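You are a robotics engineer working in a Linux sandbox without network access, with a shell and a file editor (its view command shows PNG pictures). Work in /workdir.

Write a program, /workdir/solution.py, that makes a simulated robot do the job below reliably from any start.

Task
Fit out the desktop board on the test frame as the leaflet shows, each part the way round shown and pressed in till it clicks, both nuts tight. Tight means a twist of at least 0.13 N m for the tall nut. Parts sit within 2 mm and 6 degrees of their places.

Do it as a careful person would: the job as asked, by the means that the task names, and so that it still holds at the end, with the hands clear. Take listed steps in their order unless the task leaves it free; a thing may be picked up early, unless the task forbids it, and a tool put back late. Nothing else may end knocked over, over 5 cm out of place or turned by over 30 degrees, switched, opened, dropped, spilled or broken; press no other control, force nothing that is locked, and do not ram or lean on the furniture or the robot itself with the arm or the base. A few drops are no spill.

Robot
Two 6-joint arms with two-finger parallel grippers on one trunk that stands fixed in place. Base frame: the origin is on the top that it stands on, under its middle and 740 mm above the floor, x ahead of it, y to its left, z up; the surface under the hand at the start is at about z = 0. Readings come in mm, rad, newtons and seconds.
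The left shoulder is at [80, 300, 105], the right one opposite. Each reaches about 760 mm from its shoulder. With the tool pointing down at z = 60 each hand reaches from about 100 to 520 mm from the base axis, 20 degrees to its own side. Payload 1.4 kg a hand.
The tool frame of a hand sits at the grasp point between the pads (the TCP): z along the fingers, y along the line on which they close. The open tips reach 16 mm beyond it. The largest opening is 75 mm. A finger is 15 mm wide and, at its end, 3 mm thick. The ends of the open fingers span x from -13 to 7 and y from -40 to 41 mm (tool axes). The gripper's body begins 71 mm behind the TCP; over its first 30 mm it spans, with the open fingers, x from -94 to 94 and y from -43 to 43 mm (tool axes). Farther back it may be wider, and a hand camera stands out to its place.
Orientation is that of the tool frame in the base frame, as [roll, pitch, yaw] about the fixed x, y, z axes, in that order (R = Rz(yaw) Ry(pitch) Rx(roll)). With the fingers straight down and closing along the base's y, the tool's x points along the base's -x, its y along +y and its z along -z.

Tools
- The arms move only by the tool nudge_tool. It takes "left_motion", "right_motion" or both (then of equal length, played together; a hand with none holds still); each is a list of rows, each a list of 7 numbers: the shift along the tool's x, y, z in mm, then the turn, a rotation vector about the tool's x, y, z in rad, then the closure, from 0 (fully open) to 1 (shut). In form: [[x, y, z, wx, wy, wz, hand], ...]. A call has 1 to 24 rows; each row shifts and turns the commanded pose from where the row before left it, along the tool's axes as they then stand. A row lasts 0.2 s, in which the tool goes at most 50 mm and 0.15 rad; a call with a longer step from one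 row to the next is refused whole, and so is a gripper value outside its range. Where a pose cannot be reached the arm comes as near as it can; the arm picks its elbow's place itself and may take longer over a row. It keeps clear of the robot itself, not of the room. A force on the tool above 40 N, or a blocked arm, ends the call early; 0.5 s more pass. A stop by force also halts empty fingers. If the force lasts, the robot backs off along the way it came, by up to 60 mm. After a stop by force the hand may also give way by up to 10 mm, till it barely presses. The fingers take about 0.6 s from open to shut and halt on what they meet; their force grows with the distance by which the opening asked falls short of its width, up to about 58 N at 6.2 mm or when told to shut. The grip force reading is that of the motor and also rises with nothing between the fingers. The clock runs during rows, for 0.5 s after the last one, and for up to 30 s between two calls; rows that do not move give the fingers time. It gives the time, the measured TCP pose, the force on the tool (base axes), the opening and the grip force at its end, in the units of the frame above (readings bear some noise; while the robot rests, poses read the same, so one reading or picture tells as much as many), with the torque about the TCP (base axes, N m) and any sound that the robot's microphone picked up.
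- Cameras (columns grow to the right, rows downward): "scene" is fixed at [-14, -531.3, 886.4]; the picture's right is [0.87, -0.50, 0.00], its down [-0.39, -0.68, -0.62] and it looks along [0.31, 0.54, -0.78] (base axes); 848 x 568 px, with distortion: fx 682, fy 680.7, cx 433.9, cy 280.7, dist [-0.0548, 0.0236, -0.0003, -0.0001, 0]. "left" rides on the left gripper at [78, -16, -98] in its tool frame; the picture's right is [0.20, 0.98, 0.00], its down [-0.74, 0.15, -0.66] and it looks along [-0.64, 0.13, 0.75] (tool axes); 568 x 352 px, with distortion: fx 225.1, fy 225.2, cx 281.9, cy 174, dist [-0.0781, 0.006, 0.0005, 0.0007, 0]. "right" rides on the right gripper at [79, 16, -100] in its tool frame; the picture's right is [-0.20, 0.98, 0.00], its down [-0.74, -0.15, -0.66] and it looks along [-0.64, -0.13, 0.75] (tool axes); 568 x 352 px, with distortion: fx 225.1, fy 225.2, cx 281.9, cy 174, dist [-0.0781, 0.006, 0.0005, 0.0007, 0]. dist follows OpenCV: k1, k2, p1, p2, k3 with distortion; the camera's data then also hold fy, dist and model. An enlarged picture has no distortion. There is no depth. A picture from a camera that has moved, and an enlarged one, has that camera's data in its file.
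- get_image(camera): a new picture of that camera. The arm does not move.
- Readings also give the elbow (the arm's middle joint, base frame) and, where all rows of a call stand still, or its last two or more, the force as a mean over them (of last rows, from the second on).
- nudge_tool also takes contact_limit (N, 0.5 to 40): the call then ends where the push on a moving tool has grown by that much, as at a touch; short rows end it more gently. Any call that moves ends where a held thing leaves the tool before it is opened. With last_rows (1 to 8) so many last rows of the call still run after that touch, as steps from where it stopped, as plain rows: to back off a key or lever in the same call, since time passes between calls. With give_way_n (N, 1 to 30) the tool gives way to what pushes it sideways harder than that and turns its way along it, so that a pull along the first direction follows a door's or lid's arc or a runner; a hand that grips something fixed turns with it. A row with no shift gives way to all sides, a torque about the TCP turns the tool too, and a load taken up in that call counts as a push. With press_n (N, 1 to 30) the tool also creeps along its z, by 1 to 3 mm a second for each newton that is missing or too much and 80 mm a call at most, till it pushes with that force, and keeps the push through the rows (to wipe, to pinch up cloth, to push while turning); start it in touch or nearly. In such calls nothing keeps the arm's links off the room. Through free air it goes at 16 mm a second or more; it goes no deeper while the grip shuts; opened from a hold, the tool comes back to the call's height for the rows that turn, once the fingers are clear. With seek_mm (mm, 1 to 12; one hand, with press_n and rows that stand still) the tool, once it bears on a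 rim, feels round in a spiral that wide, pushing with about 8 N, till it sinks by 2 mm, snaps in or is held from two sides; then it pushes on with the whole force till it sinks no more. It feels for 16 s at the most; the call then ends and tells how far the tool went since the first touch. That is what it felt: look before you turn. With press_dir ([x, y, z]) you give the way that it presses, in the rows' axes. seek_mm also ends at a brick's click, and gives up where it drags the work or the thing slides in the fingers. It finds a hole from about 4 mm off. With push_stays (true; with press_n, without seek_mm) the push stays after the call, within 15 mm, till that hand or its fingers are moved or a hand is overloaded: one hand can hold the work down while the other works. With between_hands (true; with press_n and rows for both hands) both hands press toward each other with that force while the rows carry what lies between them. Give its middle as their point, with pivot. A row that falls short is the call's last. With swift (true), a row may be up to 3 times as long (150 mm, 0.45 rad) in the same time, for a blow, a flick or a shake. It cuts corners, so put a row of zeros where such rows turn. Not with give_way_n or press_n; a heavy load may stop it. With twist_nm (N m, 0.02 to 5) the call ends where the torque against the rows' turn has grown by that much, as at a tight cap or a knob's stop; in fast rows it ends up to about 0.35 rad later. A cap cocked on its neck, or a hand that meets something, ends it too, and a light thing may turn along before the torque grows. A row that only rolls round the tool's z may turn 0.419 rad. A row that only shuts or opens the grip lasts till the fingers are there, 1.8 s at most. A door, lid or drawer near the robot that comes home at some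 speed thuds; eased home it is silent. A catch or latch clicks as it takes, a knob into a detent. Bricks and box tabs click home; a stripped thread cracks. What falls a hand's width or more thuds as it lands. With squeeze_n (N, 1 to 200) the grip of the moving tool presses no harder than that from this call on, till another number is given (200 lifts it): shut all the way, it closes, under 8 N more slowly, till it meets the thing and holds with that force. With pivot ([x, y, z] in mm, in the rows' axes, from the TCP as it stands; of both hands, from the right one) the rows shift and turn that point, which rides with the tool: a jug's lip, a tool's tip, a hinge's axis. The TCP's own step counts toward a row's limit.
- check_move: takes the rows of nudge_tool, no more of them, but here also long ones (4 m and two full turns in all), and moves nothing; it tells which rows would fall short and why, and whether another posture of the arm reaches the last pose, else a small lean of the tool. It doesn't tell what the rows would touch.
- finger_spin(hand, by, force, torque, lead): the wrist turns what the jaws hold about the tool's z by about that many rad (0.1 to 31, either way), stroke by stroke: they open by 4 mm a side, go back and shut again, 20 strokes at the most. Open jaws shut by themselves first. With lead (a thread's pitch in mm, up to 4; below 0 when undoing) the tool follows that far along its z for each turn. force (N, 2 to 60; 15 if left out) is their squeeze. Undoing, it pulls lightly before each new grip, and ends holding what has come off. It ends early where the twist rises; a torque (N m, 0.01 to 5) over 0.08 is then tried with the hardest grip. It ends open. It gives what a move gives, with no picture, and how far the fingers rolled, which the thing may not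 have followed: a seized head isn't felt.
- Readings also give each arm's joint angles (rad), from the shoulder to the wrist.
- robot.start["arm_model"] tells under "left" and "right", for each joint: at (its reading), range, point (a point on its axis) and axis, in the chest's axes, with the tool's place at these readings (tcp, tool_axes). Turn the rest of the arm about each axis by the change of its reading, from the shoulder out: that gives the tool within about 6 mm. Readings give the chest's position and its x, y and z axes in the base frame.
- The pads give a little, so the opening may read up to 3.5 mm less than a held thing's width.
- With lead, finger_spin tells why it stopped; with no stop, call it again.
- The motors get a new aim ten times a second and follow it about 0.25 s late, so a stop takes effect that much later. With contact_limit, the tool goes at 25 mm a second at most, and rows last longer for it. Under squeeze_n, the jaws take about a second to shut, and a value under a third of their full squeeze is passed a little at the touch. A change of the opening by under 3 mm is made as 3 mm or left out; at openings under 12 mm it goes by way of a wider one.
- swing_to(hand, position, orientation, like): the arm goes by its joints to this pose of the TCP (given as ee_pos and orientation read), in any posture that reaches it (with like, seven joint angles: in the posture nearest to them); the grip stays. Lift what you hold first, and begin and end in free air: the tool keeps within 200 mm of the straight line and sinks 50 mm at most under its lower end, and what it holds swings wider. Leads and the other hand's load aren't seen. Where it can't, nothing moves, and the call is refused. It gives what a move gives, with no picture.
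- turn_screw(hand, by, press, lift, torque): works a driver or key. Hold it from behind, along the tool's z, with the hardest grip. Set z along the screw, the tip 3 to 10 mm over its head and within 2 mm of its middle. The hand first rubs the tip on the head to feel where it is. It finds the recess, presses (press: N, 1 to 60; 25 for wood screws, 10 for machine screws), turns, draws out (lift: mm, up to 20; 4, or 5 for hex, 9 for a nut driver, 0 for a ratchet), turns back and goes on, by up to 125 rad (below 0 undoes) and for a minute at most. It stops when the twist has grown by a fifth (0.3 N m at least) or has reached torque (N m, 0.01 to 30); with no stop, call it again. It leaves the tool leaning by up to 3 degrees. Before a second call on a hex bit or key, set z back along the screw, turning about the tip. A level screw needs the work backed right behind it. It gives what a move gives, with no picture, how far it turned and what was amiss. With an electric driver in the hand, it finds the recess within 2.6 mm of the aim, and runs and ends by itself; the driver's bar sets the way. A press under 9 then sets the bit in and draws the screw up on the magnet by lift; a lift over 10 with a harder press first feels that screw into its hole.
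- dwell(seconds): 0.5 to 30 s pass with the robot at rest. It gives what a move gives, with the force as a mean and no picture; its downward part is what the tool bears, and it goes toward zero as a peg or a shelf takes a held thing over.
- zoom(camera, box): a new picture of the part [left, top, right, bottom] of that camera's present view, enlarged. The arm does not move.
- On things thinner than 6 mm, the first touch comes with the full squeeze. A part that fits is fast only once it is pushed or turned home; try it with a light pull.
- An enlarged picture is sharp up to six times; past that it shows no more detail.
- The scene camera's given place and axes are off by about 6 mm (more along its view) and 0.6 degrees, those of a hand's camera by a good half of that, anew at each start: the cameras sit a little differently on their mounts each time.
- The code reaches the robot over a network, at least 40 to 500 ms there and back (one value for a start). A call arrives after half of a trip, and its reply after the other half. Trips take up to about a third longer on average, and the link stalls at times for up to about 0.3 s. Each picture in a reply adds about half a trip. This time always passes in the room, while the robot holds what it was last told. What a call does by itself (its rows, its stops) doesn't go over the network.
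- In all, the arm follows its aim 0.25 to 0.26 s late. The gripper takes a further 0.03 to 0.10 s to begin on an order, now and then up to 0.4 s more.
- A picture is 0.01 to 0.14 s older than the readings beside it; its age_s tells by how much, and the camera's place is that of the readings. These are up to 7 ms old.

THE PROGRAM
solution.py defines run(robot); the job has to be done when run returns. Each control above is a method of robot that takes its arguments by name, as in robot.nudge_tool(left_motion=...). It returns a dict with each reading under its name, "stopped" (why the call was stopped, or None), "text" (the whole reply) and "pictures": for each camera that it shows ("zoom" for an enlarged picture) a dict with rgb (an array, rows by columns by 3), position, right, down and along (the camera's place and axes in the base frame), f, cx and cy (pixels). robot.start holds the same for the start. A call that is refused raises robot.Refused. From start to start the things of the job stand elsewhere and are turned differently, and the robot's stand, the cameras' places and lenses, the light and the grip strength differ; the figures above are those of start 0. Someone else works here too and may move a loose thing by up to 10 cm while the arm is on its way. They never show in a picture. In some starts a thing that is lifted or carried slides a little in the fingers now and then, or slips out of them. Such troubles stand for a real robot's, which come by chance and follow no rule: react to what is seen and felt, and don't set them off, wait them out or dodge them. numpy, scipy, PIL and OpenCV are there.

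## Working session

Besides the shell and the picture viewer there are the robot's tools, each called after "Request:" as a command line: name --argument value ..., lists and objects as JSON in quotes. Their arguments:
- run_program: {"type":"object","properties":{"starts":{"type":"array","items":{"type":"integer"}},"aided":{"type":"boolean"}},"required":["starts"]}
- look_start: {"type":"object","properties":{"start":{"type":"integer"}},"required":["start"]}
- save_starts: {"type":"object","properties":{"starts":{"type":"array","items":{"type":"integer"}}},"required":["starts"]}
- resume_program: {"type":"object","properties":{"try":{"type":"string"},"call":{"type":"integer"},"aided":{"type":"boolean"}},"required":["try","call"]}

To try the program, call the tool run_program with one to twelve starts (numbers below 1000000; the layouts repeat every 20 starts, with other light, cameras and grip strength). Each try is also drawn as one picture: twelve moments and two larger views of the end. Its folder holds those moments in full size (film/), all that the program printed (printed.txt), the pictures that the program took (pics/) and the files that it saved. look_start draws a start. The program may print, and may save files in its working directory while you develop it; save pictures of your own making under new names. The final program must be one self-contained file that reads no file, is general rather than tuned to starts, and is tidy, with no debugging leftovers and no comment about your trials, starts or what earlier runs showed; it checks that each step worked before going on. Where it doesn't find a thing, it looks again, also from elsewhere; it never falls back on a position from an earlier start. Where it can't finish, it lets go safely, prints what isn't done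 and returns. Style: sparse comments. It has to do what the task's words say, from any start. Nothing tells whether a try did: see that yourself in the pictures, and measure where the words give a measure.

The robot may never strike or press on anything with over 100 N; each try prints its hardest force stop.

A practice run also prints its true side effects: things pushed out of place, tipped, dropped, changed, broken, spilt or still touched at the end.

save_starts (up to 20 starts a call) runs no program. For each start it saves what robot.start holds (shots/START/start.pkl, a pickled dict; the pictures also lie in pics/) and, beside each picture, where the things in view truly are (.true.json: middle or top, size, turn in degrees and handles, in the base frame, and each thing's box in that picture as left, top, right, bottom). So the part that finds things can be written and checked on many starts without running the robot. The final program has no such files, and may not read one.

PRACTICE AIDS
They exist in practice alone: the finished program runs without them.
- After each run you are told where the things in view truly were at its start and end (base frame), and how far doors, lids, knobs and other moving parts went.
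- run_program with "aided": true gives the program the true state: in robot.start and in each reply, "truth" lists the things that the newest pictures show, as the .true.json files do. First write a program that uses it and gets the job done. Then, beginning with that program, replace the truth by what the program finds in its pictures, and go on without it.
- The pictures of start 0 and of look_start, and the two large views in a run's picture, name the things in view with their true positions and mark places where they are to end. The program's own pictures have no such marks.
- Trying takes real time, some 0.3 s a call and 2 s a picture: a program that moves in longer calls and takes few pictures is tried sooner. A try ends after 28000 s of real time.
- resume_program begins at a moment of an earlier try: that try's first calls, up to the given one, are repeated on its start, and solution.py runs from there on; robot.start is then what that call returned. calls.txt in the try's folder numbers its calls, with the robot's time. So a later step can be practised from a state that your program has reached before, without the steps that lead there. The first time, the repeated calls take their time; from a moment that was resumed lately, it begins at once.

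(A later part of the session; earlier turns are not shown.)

Request:
run_program --starts '[0]'

```text
start 0: the program ran to its end; ended at 8 s after 17 calls; force stops 0; side effects: none; picture: runs/002_start0/film.png
truly, at the start (base frame, mm): desktop processor middle [260.0, 175.0, 18.0], turned -90.0 degrees; finned cooler middle [437.0, 224.0, 25.0], turned -105.0 degrees; tall nut middle [234.0, 278.0, 15.0], turned 146.0 degrees; tall nut middle [206.0, 213.0, 14.0], turned 144.0 degrees; cooler fan middle [417.0, 329.0, 16.0], turned 103.0 degrees; red memory stick middle [370.0, 250.0, 24.0], turned -90.0 degrees; red memory stick middle [320.0, 250.0, 24.0], turned -90.0 degrees; graphics card middle [298.0, -214.0, 18.0], turned -90.0 degrees; red test card middle [413.0, -250.0, 36.0], turned -90.0 degrees; power module middle [439.0, -353.0, 14.0], turned -85.0 degrees; beeper middle [387.0, -282.0, 14.0], turned -78.0 degrees; yellow boot stick middle [285.0, -315.0, 32.0], turned -90.0 degrees; rumpled work t-shirt middle [592.0, -207.0, 44.0], its own corners (two of the hem, then the upper outer ends) [[498.0, -215.0, 3.0], [602.0, -189.0, 2.0], [511.0, -336.0, 12.0], [523.0, -148.0, 1.0]], the middle of its top edge [702.0, -239.0, 5.0], 12% lying open; desktop leaflet middle [625.0, 147.0, 133.0], turned -89.0 degrees; folded work t-shirt middle [394.0, -589.0, 29.0], turned -89.0 degrees; folded work t-shirt middle [411.0, -584.0, 9.0], turned -91.0 degrees
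truly, at the end (base frame, mm): desktop processor middle [260.0, 175.0, 18.0], turned -90.0 degrees; finned cooler middle [437.0, 224.0, 25.0], turned -105.0 degrees; tall nut middle [234.0, 278.0, 15.0], turned 146.0 degrees; tall nut middle [206.0, 213.0, 14.0], turned 144.0 degrees; cooler fan middle [417.0, 329.0, 16.0], turned 103.0 degrees; red memory stick middle [370.0, 250.0, 24.0], turned -90.0 degrees; red memory stick middle [320.0, 250.0, 24.0], turned -90.0 degrees; graphics card middle [298.0, -214.0, 18.0], turned -90.0 degrees; red test card middle [413.0, -250.0, 36.0], turned -90.0 degrees; power module middle [439.0, -353.0, 14.0], turned -85.0 degrees; beeper middle [387.0, -282.0, 14.0], turned -78.0 degrees; yellow boot stick middle [285.0, -315.0, 32.0], turned -90.0 degrees; rumpled work t-shirt middle [592.0, -207.0, 44.0], its own corners (two of the hem, then the upper outer ends) [[498.0, -215.0, 3.0], [602.0, -189.0, 2.0], [511.0, -336.0, 12.0], [523.0, -148.0, 1.0]], the middle of its top edge [702.0, -239.0, 5.0], 12% lying open; desktop leaflet middle [625.0, 147.0, 133.0], turned -89.0 degrees; folded work t-shirt middle [394.0, -589.0, 29.0], turned -89.0 degrees; folded work t-shirt middle [411.0, -584.0, 9.0], turned -91.0 degrees
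, 'age_s': 0.067}
[565, 160, 655, 240] (572, 848, 3) {'position': array([ -14. , -531.3,  886.4]), 'right': array([ 0.8687, -0.4953,  0.    ]), 'down': array([-0.3873, -0.6793, -0.6234]), 'along': array([ 0.3088,  0.5416, -0.7819]), 'f': 4820.4, 'cx': -827.1, 'cy': 860.2, 'age_s': 0.073}
[445, 110, 535, 190] (572, 848, 3) {'position': array([ -14. , -531.3,  886.4]), 'right': array([ 0.8687, -0.4953,  0.    ]), 'down': array([-0.3873, -0.6793, -0.6234]), 'along': array([ 0.3088,  0.5416, -0.7819]), 'f': 4825.4, 'cx': 25.6, 'cy': 1215.2, 'age_s': 0.078}
[475, 150, 565, 230] (572, 848, 3) {'position': array([ -14. , -531.3,  886.4]), 'right': array([ 0.8687, -0.4953,  0.    ]), 'down': array([-0.3873, -0.6793, -0.6234]), 'along': array([ 0.3088,  0.5416, -0.7819]), 'f': 4835.5, 'cx': -188.3, 'cy': 931.8, 'age_s': 0.124}
[510, 175, 600, 255] (572, 848, 3) {'position': array([ -14. , -531.3,  886.4]), 'right': array([ 0.8687, -0.4953,  0.    ]), 'down': array([-0.3873, -0.6793, -0.6234]), 'along': array([ 0.3088,  0.5416, -0.7819]), 'f': 4840.7, 'cx': -438.6, 'cy': 754.7, 'age_s': 0.083}
[535, 205, 625, 295] (572, 848, 3) {'position': array([ -14. , -531.3,  886.4]), 'right': array([ 0.8687, -0.4953,  0.    ]), 'down': array([-0.3873, -0.6793, -0.6234]), 'along': array([ 0.3088,  0.5416, -0.7819]), 'f': 4307.3, 'cx': -502.3, 'cy': 480.9, 'age_s': 0.089}
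[370, 230, 520, 350] (572, 848, 3) {'position': array([ -14. , -531.3,  886.4]), 'right': array([ 0.8687, -0.4953,  0.    ]), 'down': array([-0.3873, -0.6793, -0.6234]), 'along': array([ 0.3088,  0.5416, -0.7819]), 'f': 3237.3, 'cx': 371.1, 'cy': 241.5, 'age_s': 0.124}
[340, 150, 470, 280] (572, 848, 3) {'position': array([ -14. , -531.3,  886.4]), 'right': array([ 0.8687, -0.4953,  0.    ]), 'down': array([-0.3873, -0.6793, -0.6234]), 'along': array([ 0.3088,  0.5416, -0.7819]), 'f': 2985.8, 'cx': 550.9, 'cy': 574.6, 'age_s': 0.083}
[280, 190, 390, 290] (572, 848, 3) {'position': array([ -14. , -531.3,  886.4]), 'right': array([ 0.8687, -0.4953,  0.    ]), 'down': array([-0.3873, -0.6793, -0.6234]), 'along': array([ 0.3088,  0.5416, -0.7819]), 'f': 3876.5, 'cx': 987.5, 'cy': 518.3, 'age_s': 0.109}
[500, 380, 700, 520] (572, 848, 3) {'position': array([ -14. , -531.3,  886.4]), 'right': array([ 0.8687, -0.4953,  0.    ]), 'down': array([-0.3873, -0.6793, -0.6234]), 'along': array([ 0.3088,  0.5416, -0.7819]), 'f': 2716.8, 'cx': -245.5, 'cy': -397.1, 'age_s': 0.104}
3.98 times; it has an f, cx and cy of its own
```

```bash
cd /workdir; ls -R runs/002_start0; head -c 1500 runs/002_start0/printed.txt; cat runs/002_start0/calls.txt | head -5
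```

```text
runs/002_start0:
calls.txt
film
film.png
pics
printed.txt
solution.py

runs/002_start0/film:
00_0s.png
01_0s.png
02_0s.png
03_5s.png
04_5s.png
05_5s.png
06_5s.png
07_5s.png
08_5s.png
09_8s.png
10_8s.png
11_8s.png

runs/002_start0/pics:
000_left.json
000_left.png
000_right.json
000_right.png
000_scene.json
000_scene.png
001_zoom.json
001_zoom.png
002_zoom.json
002_zoom.png
003_zoom.json
003_zoom.png
004_zoom.json
004_zoom.png
005_zoom.json
005_zoom.png
006_zoom.json
006_zoom.png
007_zoom.json
007_zoom.png
008_zoom.json
008_zoom.png
009_zoom.json
009_zoom.png
010_zoom.json
010_zoom.png
011_zoom.json
011_zoom.png
013_zoom.json
013_zoom.png
014_zoom.json
014_zoom.png
015_zoom.json
015_zoom.png
016_zoom.json
016_zoom.png
017_zoom.json
017_zoom.png
018_zoom.json
018_zoom.png
[446, 5, 700, 295] (572, 848, 3) {'position': array([ -14. , -531.3,  886.4]), 'right': array([ 0.8687, -0.4953,  0.    ]), 'down': array([-0.3873, -0.6793, -0.6234]), 'along': array([ 0.3088,  0.5416, -0.7819]), 'f': 1322.6, 'cx': 150.1, 'cy': 543.6, 'age_s': 0.118}
[470, 30, 560, 110] (572, 848, 3) {'position': array([ -14. , -531.3,  886.4]), 'right': array([ 0.8687, -0.4953,  0.    ]), 'down': array([-0.3873, -0.6793, -0.6234]), 'along': array([ 0.3088,  0.5416, -0.7819]), 'f': 4770.6, 'cx': -147.9, 'cy': 1771.9, 'age_s': 0.067}
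[520, 55, 610, 135] (572, 848, 3) {'position': array([ -14. , -531.3,  886.4]), 'right': array([ 0.8687, -0.4953,  0.    ]), 'down': array([-0.3873, -0.6793, -0.6234]), 'along': array([ 0.3088,  0.5416, -0.7819]), 'f': 4770.6, 'cx': -499.7, 'cy': 1595.8, 'age_s': 0.083}
[555, 90, 645, 170] (572, 848, 3) {'position': array([ -14. , -531.3,  886.4]), 'right': array([ 0.8687, -0.4953,  0.    ]), 'down': array([-0.3873, -0.6793, -0.6234]), 'along': array([ 0.3088,  0.5416, -0.7819]), 'f': 4785.4, 'cx': -749.6, 'cy': 1352.2, 'age_s': 0.108}
[600, 115, 690, 195] (572, 848, 3) {'position': array([ -14. , -531.3,  886.4]), 'right': array([ 0.8687, -0.4953,  0.    ]), 'down': array([-0.3873, -0.6793, -0.6234]), 'along': array([ 0.3088,  0.5416, -0.7819]), 'f': 4785.4, 'cx': -1068.9, 'cy': 1176.7, 'age_s': 0.124}
[460, 75, 550, 155] (572, 848, 3) {'position': array([ -14. , -531.3,  886.4]), 'right': array([ 0.8687, -0.4953,  0.    ]), 'down': array([-0.3871 0.2 s zoom
2 0.7 s zoom
3 1.2 s zoom
4 1.7 s zoom
5 2.1 s zoom
```

View /workdir/runs/002_start0/pics/001_zoom.png

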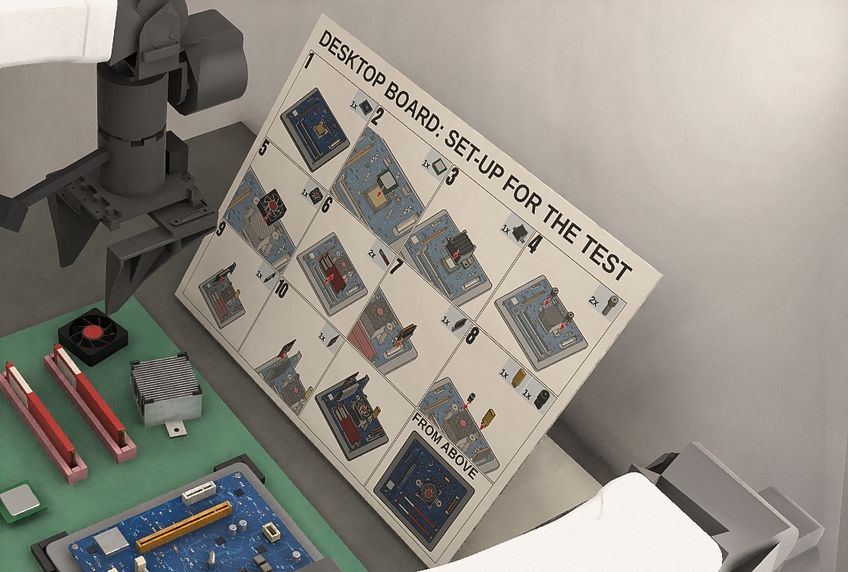

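View /workdir/runs/002_start0/pics/015_zoom.png

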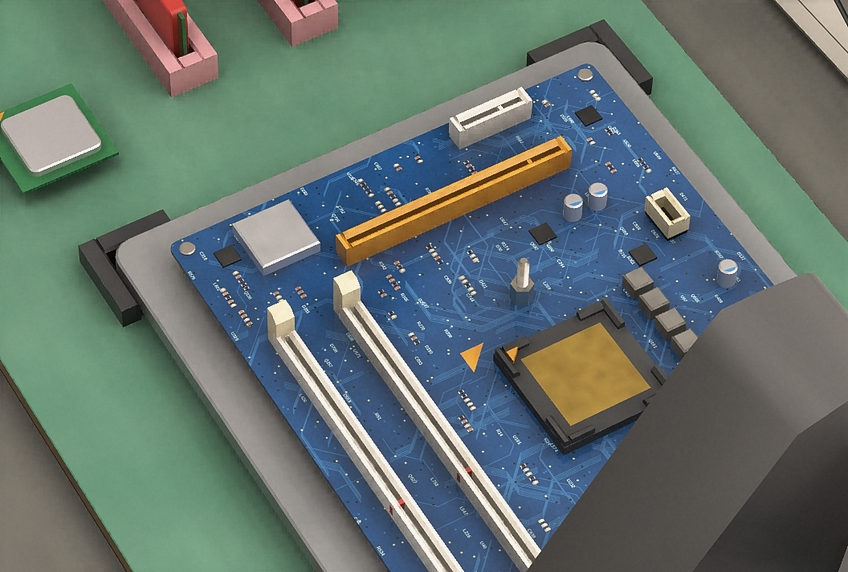

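View /workdir/runs/002_start0/film.png

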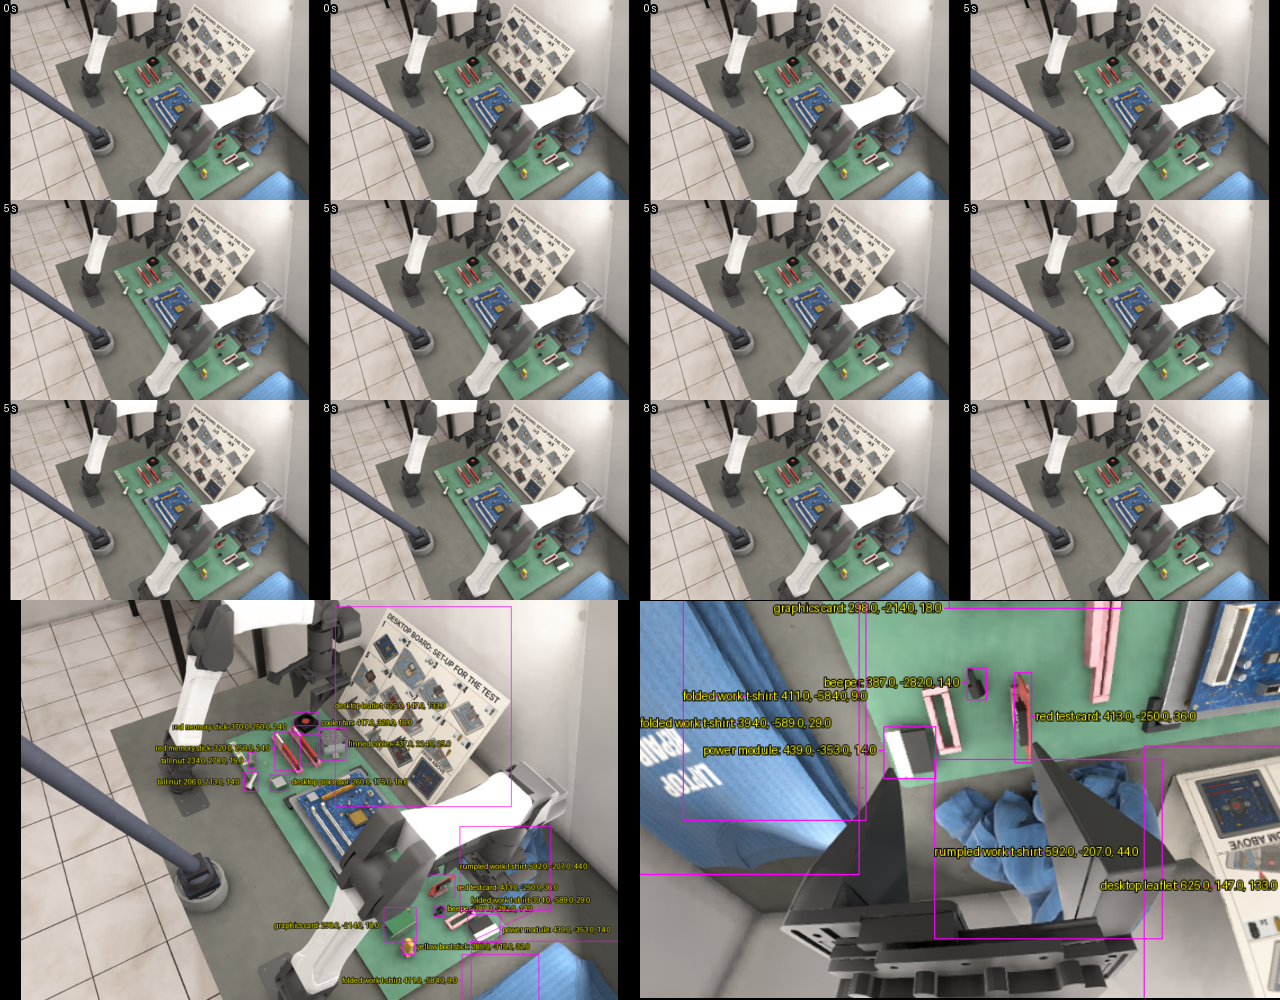

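```bash
cd /workdir; mkdir -p dev; cat > dev/rect.py <<'EOF'
import cv2, json, numpy as np, glob
d='runs/002_start0/pics/'
j=json.load(open(d+'001_zoom.json'))
def K(j): return np.array([[j['f'],0,j['cx']],[0,j['f'],j['cy']],[0,0,1.]])
src=np.float32([(322,13),(662,275),(428,568),(175,295)])
W,H=2400,1700
Hm=cv2.getPerspectiveTransform(np.float32([(0,0),(W,0),(W,H),(0,H)]),src)
Hn=np.linalg.inv(K(j))@Hm
out=np.zeros((H,W,3),np.uint8)
for f in sorted(glob.glob(d+'0*_zoom.png'))[:13]:
    im=cv2.imread(f); jj=json.load(open(f[:-3]+'json'))
    M=K(jj)@Hn
    w=cv2.warpPerspective(im,M,(W,H),flags=cv2.WARP_INVERSE_MAP|cv2.INTER_CUBIC)
    m=cv2.warpPerspective(np.ones(im.shape[:2],np.uint8),M,(W,H),flags=cv2.WARP_INVERSE_MAP|cv2.INTER_NEAREST)
    m=cv2.erode(m,np.ones((7,7)))>0
    out[m]=w[m]
cv2.imwrite('/tmp/leaf.png',out)
cv2.imwrite('/tmp/leaf_s.png',cv2.resize(out,None,fx=.75,fy=.75,interpolation=cv2.INTER_AREA))
EOF
python3 dev/rect.py
```

```text
(no output)
```

View /tmp/leaf_s.png

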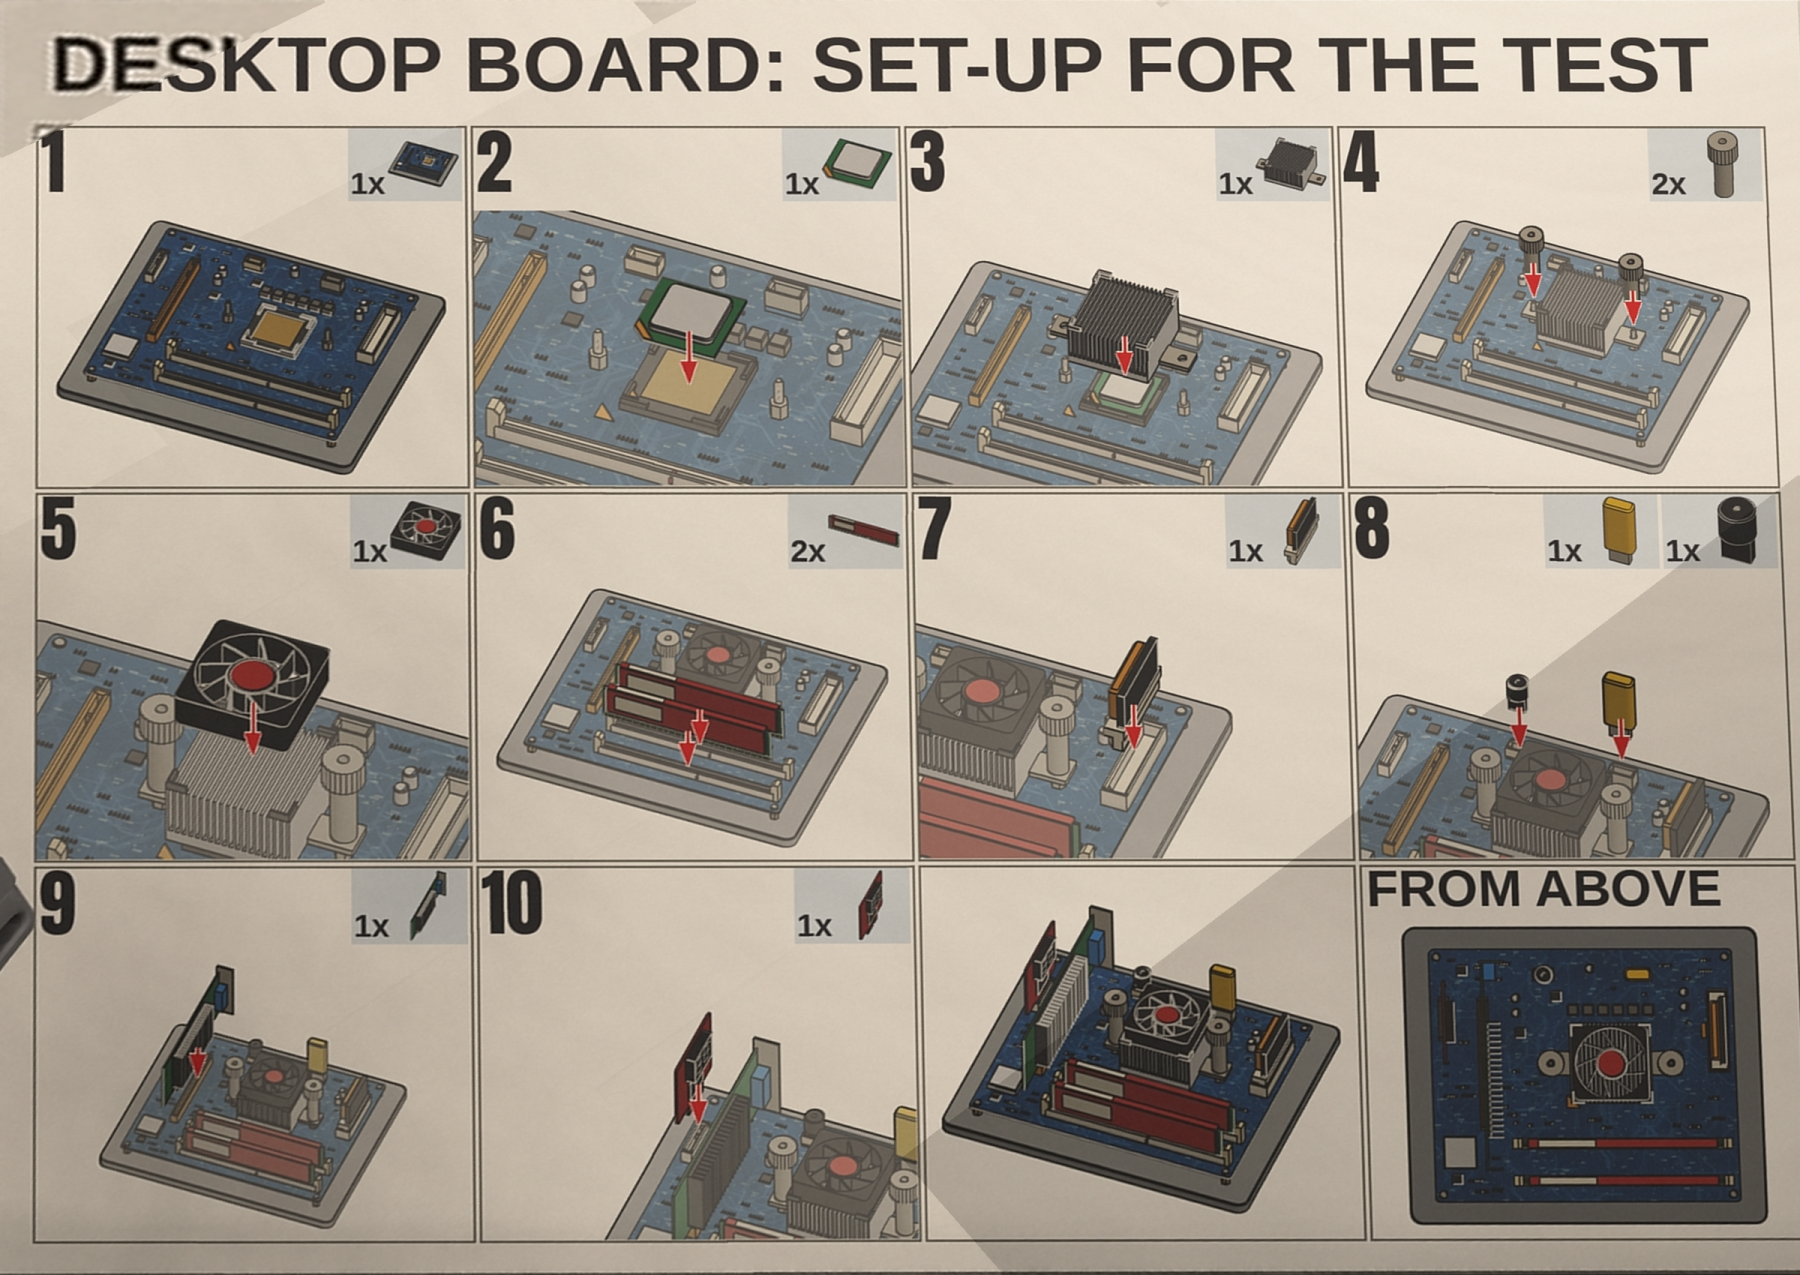

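```bash
cd /workdir; cat > dev/mont.py <<'EOF'
import sys, cv2, numpy as np
def mont(files,out,cols=2,scale=1.0,labels=None):
    ims=[cv2.imread(f) if isinstance(f,str) else f for f in files]
    h=max(i.shape[0] for i in ims); w=max(i.shape[1] for i in ims)
    rows=(len(ims)+cols-1)//cols
    M=np.zeros((rows*h,cols*w,3),np.uint8)
    for k,i in enumerate(ims):
        i=i.copy()
        lab=labels[k] if labels else (files[k].split('/')[-1][:-4] if isinstance(files[k],str) else str(k))
        cv2.putText(i,str(lab),(3,14),0,0.5,(0,0,0),3); cv2.putText(i,str(lab),(3,14),0,0.5,(0,255,255),1)
        M[k//cols*h:k//cols*h+i.shape[0],k%cols*w:k%cols*w+i.shape[1]]=i
    if scale!=1: M=cv2.resize(M,None,fx=scale,fy=scale,interpolation=cv2.INTER_AREA if scale<1 else cv2.INTER_CUBIC)
    cv2.imwrite(out,M)
if __name__=='__main__':
    mont(sys.argv[4:],sys.argv[1],int(sys.argv[2]),float(sys.argv[3]))
EOF
python3 dev/mont.py /tmp/a.png 2 1 runs/002_start0/pics/01{6,7,8}_zoom.png runs/002_start0/pics/014_zoom.png
```

```text
(no output)
```

View /tmp/a.png

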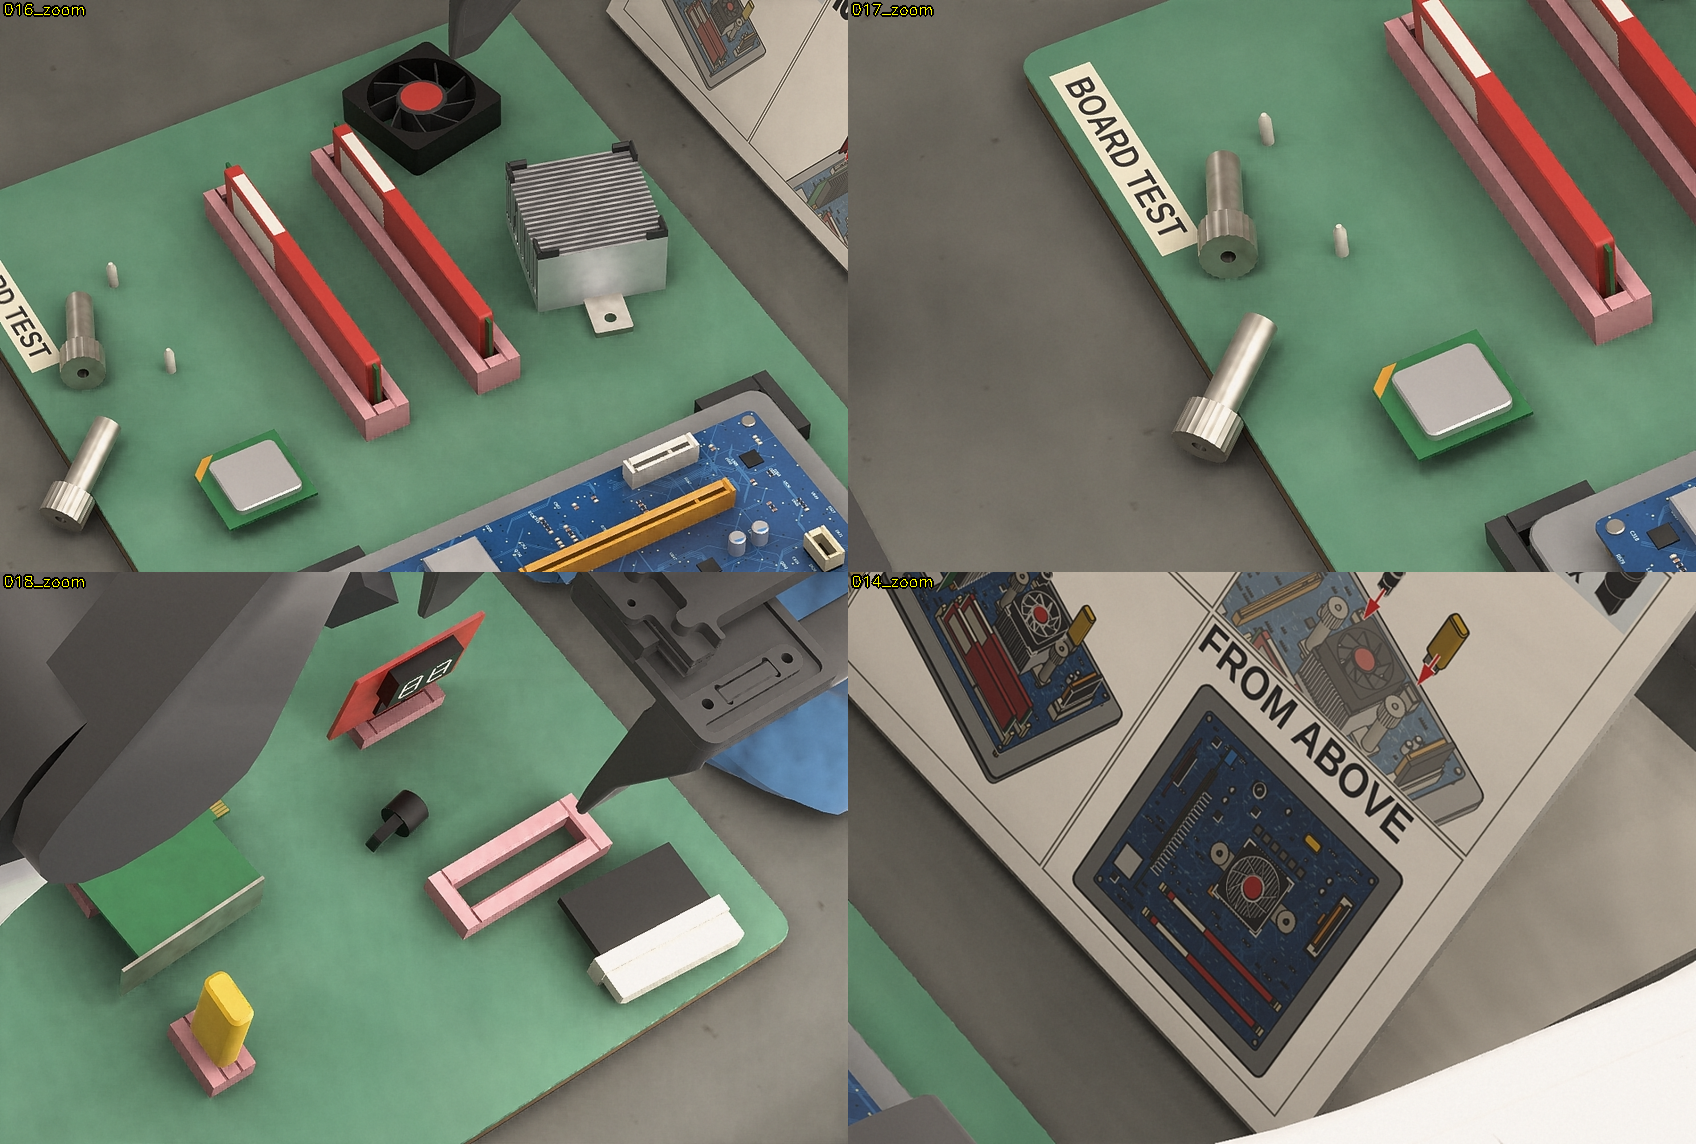

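```bash
cd /workdir
cat > solution.py <<'EOF'
import numpy as np, time, os, pickle, sys
def run(robot):
    print(os.getcwd(), os.path.exists('/workdir/dev/mont.py'), sys.version, os.cpu_count())
    print([m for m in dir(robot) if not m.startswith('_')])
    def show(tag,r):
        print(tag, 't',r['t'], r['stopped'], [ (k,r[k]) for k in ('left_ee_pos','left_orientation','left_force','left_opening','left_gripper_force','left_joint angles')], list(r['pictures']))
    t=time.time()
    r=robot.nudge_tool(left_motion=[[0,0,-10,0,0,0,0]]); print(r['text']); print(r.keys()); print(time.time()-t)
    for i in range(6):
        r=robot.nudge_tool(left_motion=[[0,-1,0,0,0,0,0]]); show('y-1',r)
    for i in range(8):
        r=robot.nudge_tool(left_motion=[[0,1,0,0,0,0,0]]); show('y+1',r)
    for i in range(6):
        r=robot.nudge_tool(left_motion=[[1,0,0,0,0,0,0]]); show('x+1',r)
    for i in range(8):
        r=robot.nudge_tool(left_motion=[[-1,0,0,0,0,0,0]]); show('x-1',r)
    for i in range(6):
        r=robot.nudge_tool(left_motion=[[0,0,1,0,0,0,0]]); show('z+1',r)
    for i in range(8):
        r=robot.nudge_tool(left_motion=[[0,0,-1,0,0,0,0]]); show('z-1',r)
    r=robot.dwell(seconds=2); show('dwell',r); print(r['text'])
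    print(time.time()-t)
    r=robot.check_move(left_motion=[[-200,0,0,0,0,0,0]]); print(r)
    r=robot.nudge_tool(left_motion=[[0,0,0,0,0,0,1]]); show('shut',r); print(r['text'])
    r=robot.get_image(camera='left'); print(r['text']); print(r.keys())
    r=robot.zoom(camera='left',box=[234,130,329,189]); print(r['text'])
    print(time.time()-t)
    r=robot.swing_to(hand='left',position=[300,200,200],orientation=[3.14,0.5,3.14]); show('swing',r); print(r['text'])
    print(time.time()-t)
EOF
```

```text
(no output)
```

Request:
run_program --starts '[0]'

```text
start 0: the program ran to its end; ended at 51 s after 49 calls; force stops 0; side effects: none; picture: runs/003_start0/film.png
truly, at the start (base frame, mm): desktop processor middle [260.0, 175.0, 18.0], turned -90.0 degrees; finned cooler middle [437.0, 224.0, 25.0], turned -105.0 degrees; tall nut middle [234.0, 278.0, 15.0], turned 146.0 degrees; tall nut middle [206.0, 213.0, 14.0], turned 144.0 degrees; cooler fan middle [417.0, 329.0, 16.0], turned 103.0 degrees; red memory stick middle [370.0, 250.0, 24.0], turned -90.0 degrees; red memory stick middle [320.0, 250.0, 24.0], turned -90.0 degrees; graphics card middle [298.0, -214.0, 18.0], turned -90.0 degrees; red test card middle [413.0, -250.0, 36.0], turned -90.0 degrees; power module middle [439.0, -353.0, 14.0], turned -85.0 degrees; beeper middle [387.0, -282.0, 14.0], turned -78.0 degrees; yellow boot stick middle [285.0, -315.0, 32.0], turned -90.0 degrees; rumpled work t-shirt middle [592.0, -207.0, 44.0], its own corners (two of the hem, then the upper outer ends) [[498.0, -215.0, 3.0], [602.0, -189.0, 2.0], [511.0, -336.0, 12.0], [523.0, -148.0, 1.0]], the middle of its top edge [702.0, -239.0, 5.0], 12% lying open; desktop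 leaflet middle [625.0, 147.0, 133.0], turned -89.0 degrees; folded work t-shirt middle [394.0, -589.0, 29.0], turned -89.0 degrees; folded work t-shirt middle [411.0, -584.0, 9.0], turned -91.0 degrees
truly, at the end (base frame, mm): desktop processor middle [260.0, 175.0, 18.0], turned -90.0 degrees; finned cooler middle [437.0, 224.0, 25.0], turned -105.0 degrees; tall nut middle [234.0, 278.0, 15.0], turned 146.0 degrees; tall nut middle [206.0, 213.0, 14.0], turned 144.0 degrees; cooler fan middle [417.0, 329.0, 16.0], turned 103.0 degrees; red memory stick middle [370.0, 250.0, 24.0], turned -90.0 degrees; red memory stick middle [320.0, 250.0, 24.0], turned -90.0 degrees; graphics card middle [298.0, -214.0, 18.0], turned -90.0 degrees; red test card middle [413.0, -250.0, 36.0], turned -90.0 degrees; power module middle [439.0, -353.0, 14.0], turned -85.0 degrees; beeper middle [387.0, -282.0, 14.0], turned -78.0 degrees; yellow boot stick middle [285.0, -315.0, 32.0], turned -90.0 degrees; rumpled work t-shirt middle [592.0, -207.0, 44.0], its own corners (two of the hem, then the upper outer ends) [[498.0, -215.0, 3.0], [602.0, -189.0, 2.0], [511.0, -336.0, 12.0], [523.0, -148.0, 1.0]], the middle of its top edge [702.0, -239.0, 5.0], 12% lying open; test frame middle [355.0, 0.0, 29.0], turned -90.0 degrees; green work board middle [345.0, 0.0, 11.0], turned -90.0 degrees; folded work t-shirt middle [394.0, -589.0, 29.0], turned -89.0 degrees
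l turned by [0.0, -0.524, 0.0] rad about the base axes)', 'left hand would fall short': 'row 1 (row 1: joint 4 at its end (1 is at the shoulder); short by 166.0 mm and 0.0 rad; no clear posture reaches the last pose from here; it does with the tool turned by [0.0, -0.524, 0.0] rad about the base axes)', 'pictures': {}}
shut t 48.6 None [('left_ee_pos', [400.7, 298.7, 134.6]), ('left_orientation', [-3.136, 0.007, -3.138]), ('left_force', [0.5, 0.0, 1.3]), ('left_opening', 0.0), ('left_gripper_force', 41.5), ('left_joint angles', [0.0, 0.442, 0.0, 1.244, 1.449, 1.566, 0.003])] []
t: 48.6
left_ee_pos: [400.7, 298.7, 134.6]
left_orientation: [-3.136, 0.007, -3.138]
left_force: [0.5, 0.0, 1.3]
left_mean force: [0.36, -0.02, 0.21]
left_ft_torque: [-0.02, 0.0, 0.0]
left_opening: 0.0
left_gripper_force: 41.5
left_joint angles: [0.0, 0.442, 0.0, 1.244, 1.449, 1.566, 0.003]
left_elbow: [193.0, 300.1, 344.0]
right_ee_pos: [398.5, -297.0, 130.9]
right_orientation: [3.136, 0.005, 3.138]
right_force: [-0.2, -0.2, 0.4]
right_mean force: [-0.13, -0.21, 0.16]
right_ft_torque: [0.0, 0.0, 0.01]
right_opening: 74.9
right_gripper_force: 0.1
right_joint angles: [0.005, 0.433, 0.0, 1.272, 1.433, 1.566, 0.009]
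right_elbow: [191.0, -299.0, 344.9]
left joints allow a turn about the tool's z of: [2.094, -2.094]
chest position: [0.0, -0.1, 105.0]
chest axes: [[1.0, 0.0, 0.0], [0.0, 1.0, 0.0], [0.0, 0.0, 1.0]]
taken
dict_keys(['stopped', 'text', 'taken', 'pictures'])
5.91 times; it has an f, cx and cy of its own
40.30711793899536
swing t 51.0 None [('left_ee_pos', [299.3, 199.6, 199.8]), ('left_orientation', [3.135, 0.49, 3.131]), ('left_force', [2.2, -1.6, 2.9]), ('left_opening', 0.0), ('left_gripper_force', 41.4), ('left_joint angles', [0.468, -0.264, 0.0, 1.777, 1.185, 1.785, 0.41])] []
t: 51.0
left_ee_pos: [299.3, 199.6, 199.8]
left_orientation: [3.135, 0.49, 3.131]
left_force: [2.2, -1.6, 2.9]
left_ft_torque: [0.01, 0.04, -0.03]
left_opening: 0.0
left_gripper_force: 41.4
left_joint angles: [0.468, -0.264, 0.0, 1.777, 1.185, 1.785, 0.41]
left_elbow: [16.1, 321.9, 359.8]
right_ee_pos: [398.4, -297.0, 130.9]
right_orientation: [3.136, 0.005, 3.138]
right_force: [0.9, -0.4, 0.1]
right_ft_torque: [0.02, -0.01, 0.03]
right_opening: 74.9
right_gripper_force: 0.1
right_joint angles: [0.005, 0.433, 0.0, 1.272, 1.433, 1.566, 0.009]
right_elbow: [191.0, -299.0, 344.9]
chest position: [0.0, -0.1, 105.0]
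chest axes: [[1.0, 0.0001, 0.0], [-0.0001, 1.0, 0.0], [0.0, 0.0, 1.0]]
41.22631239891052
```

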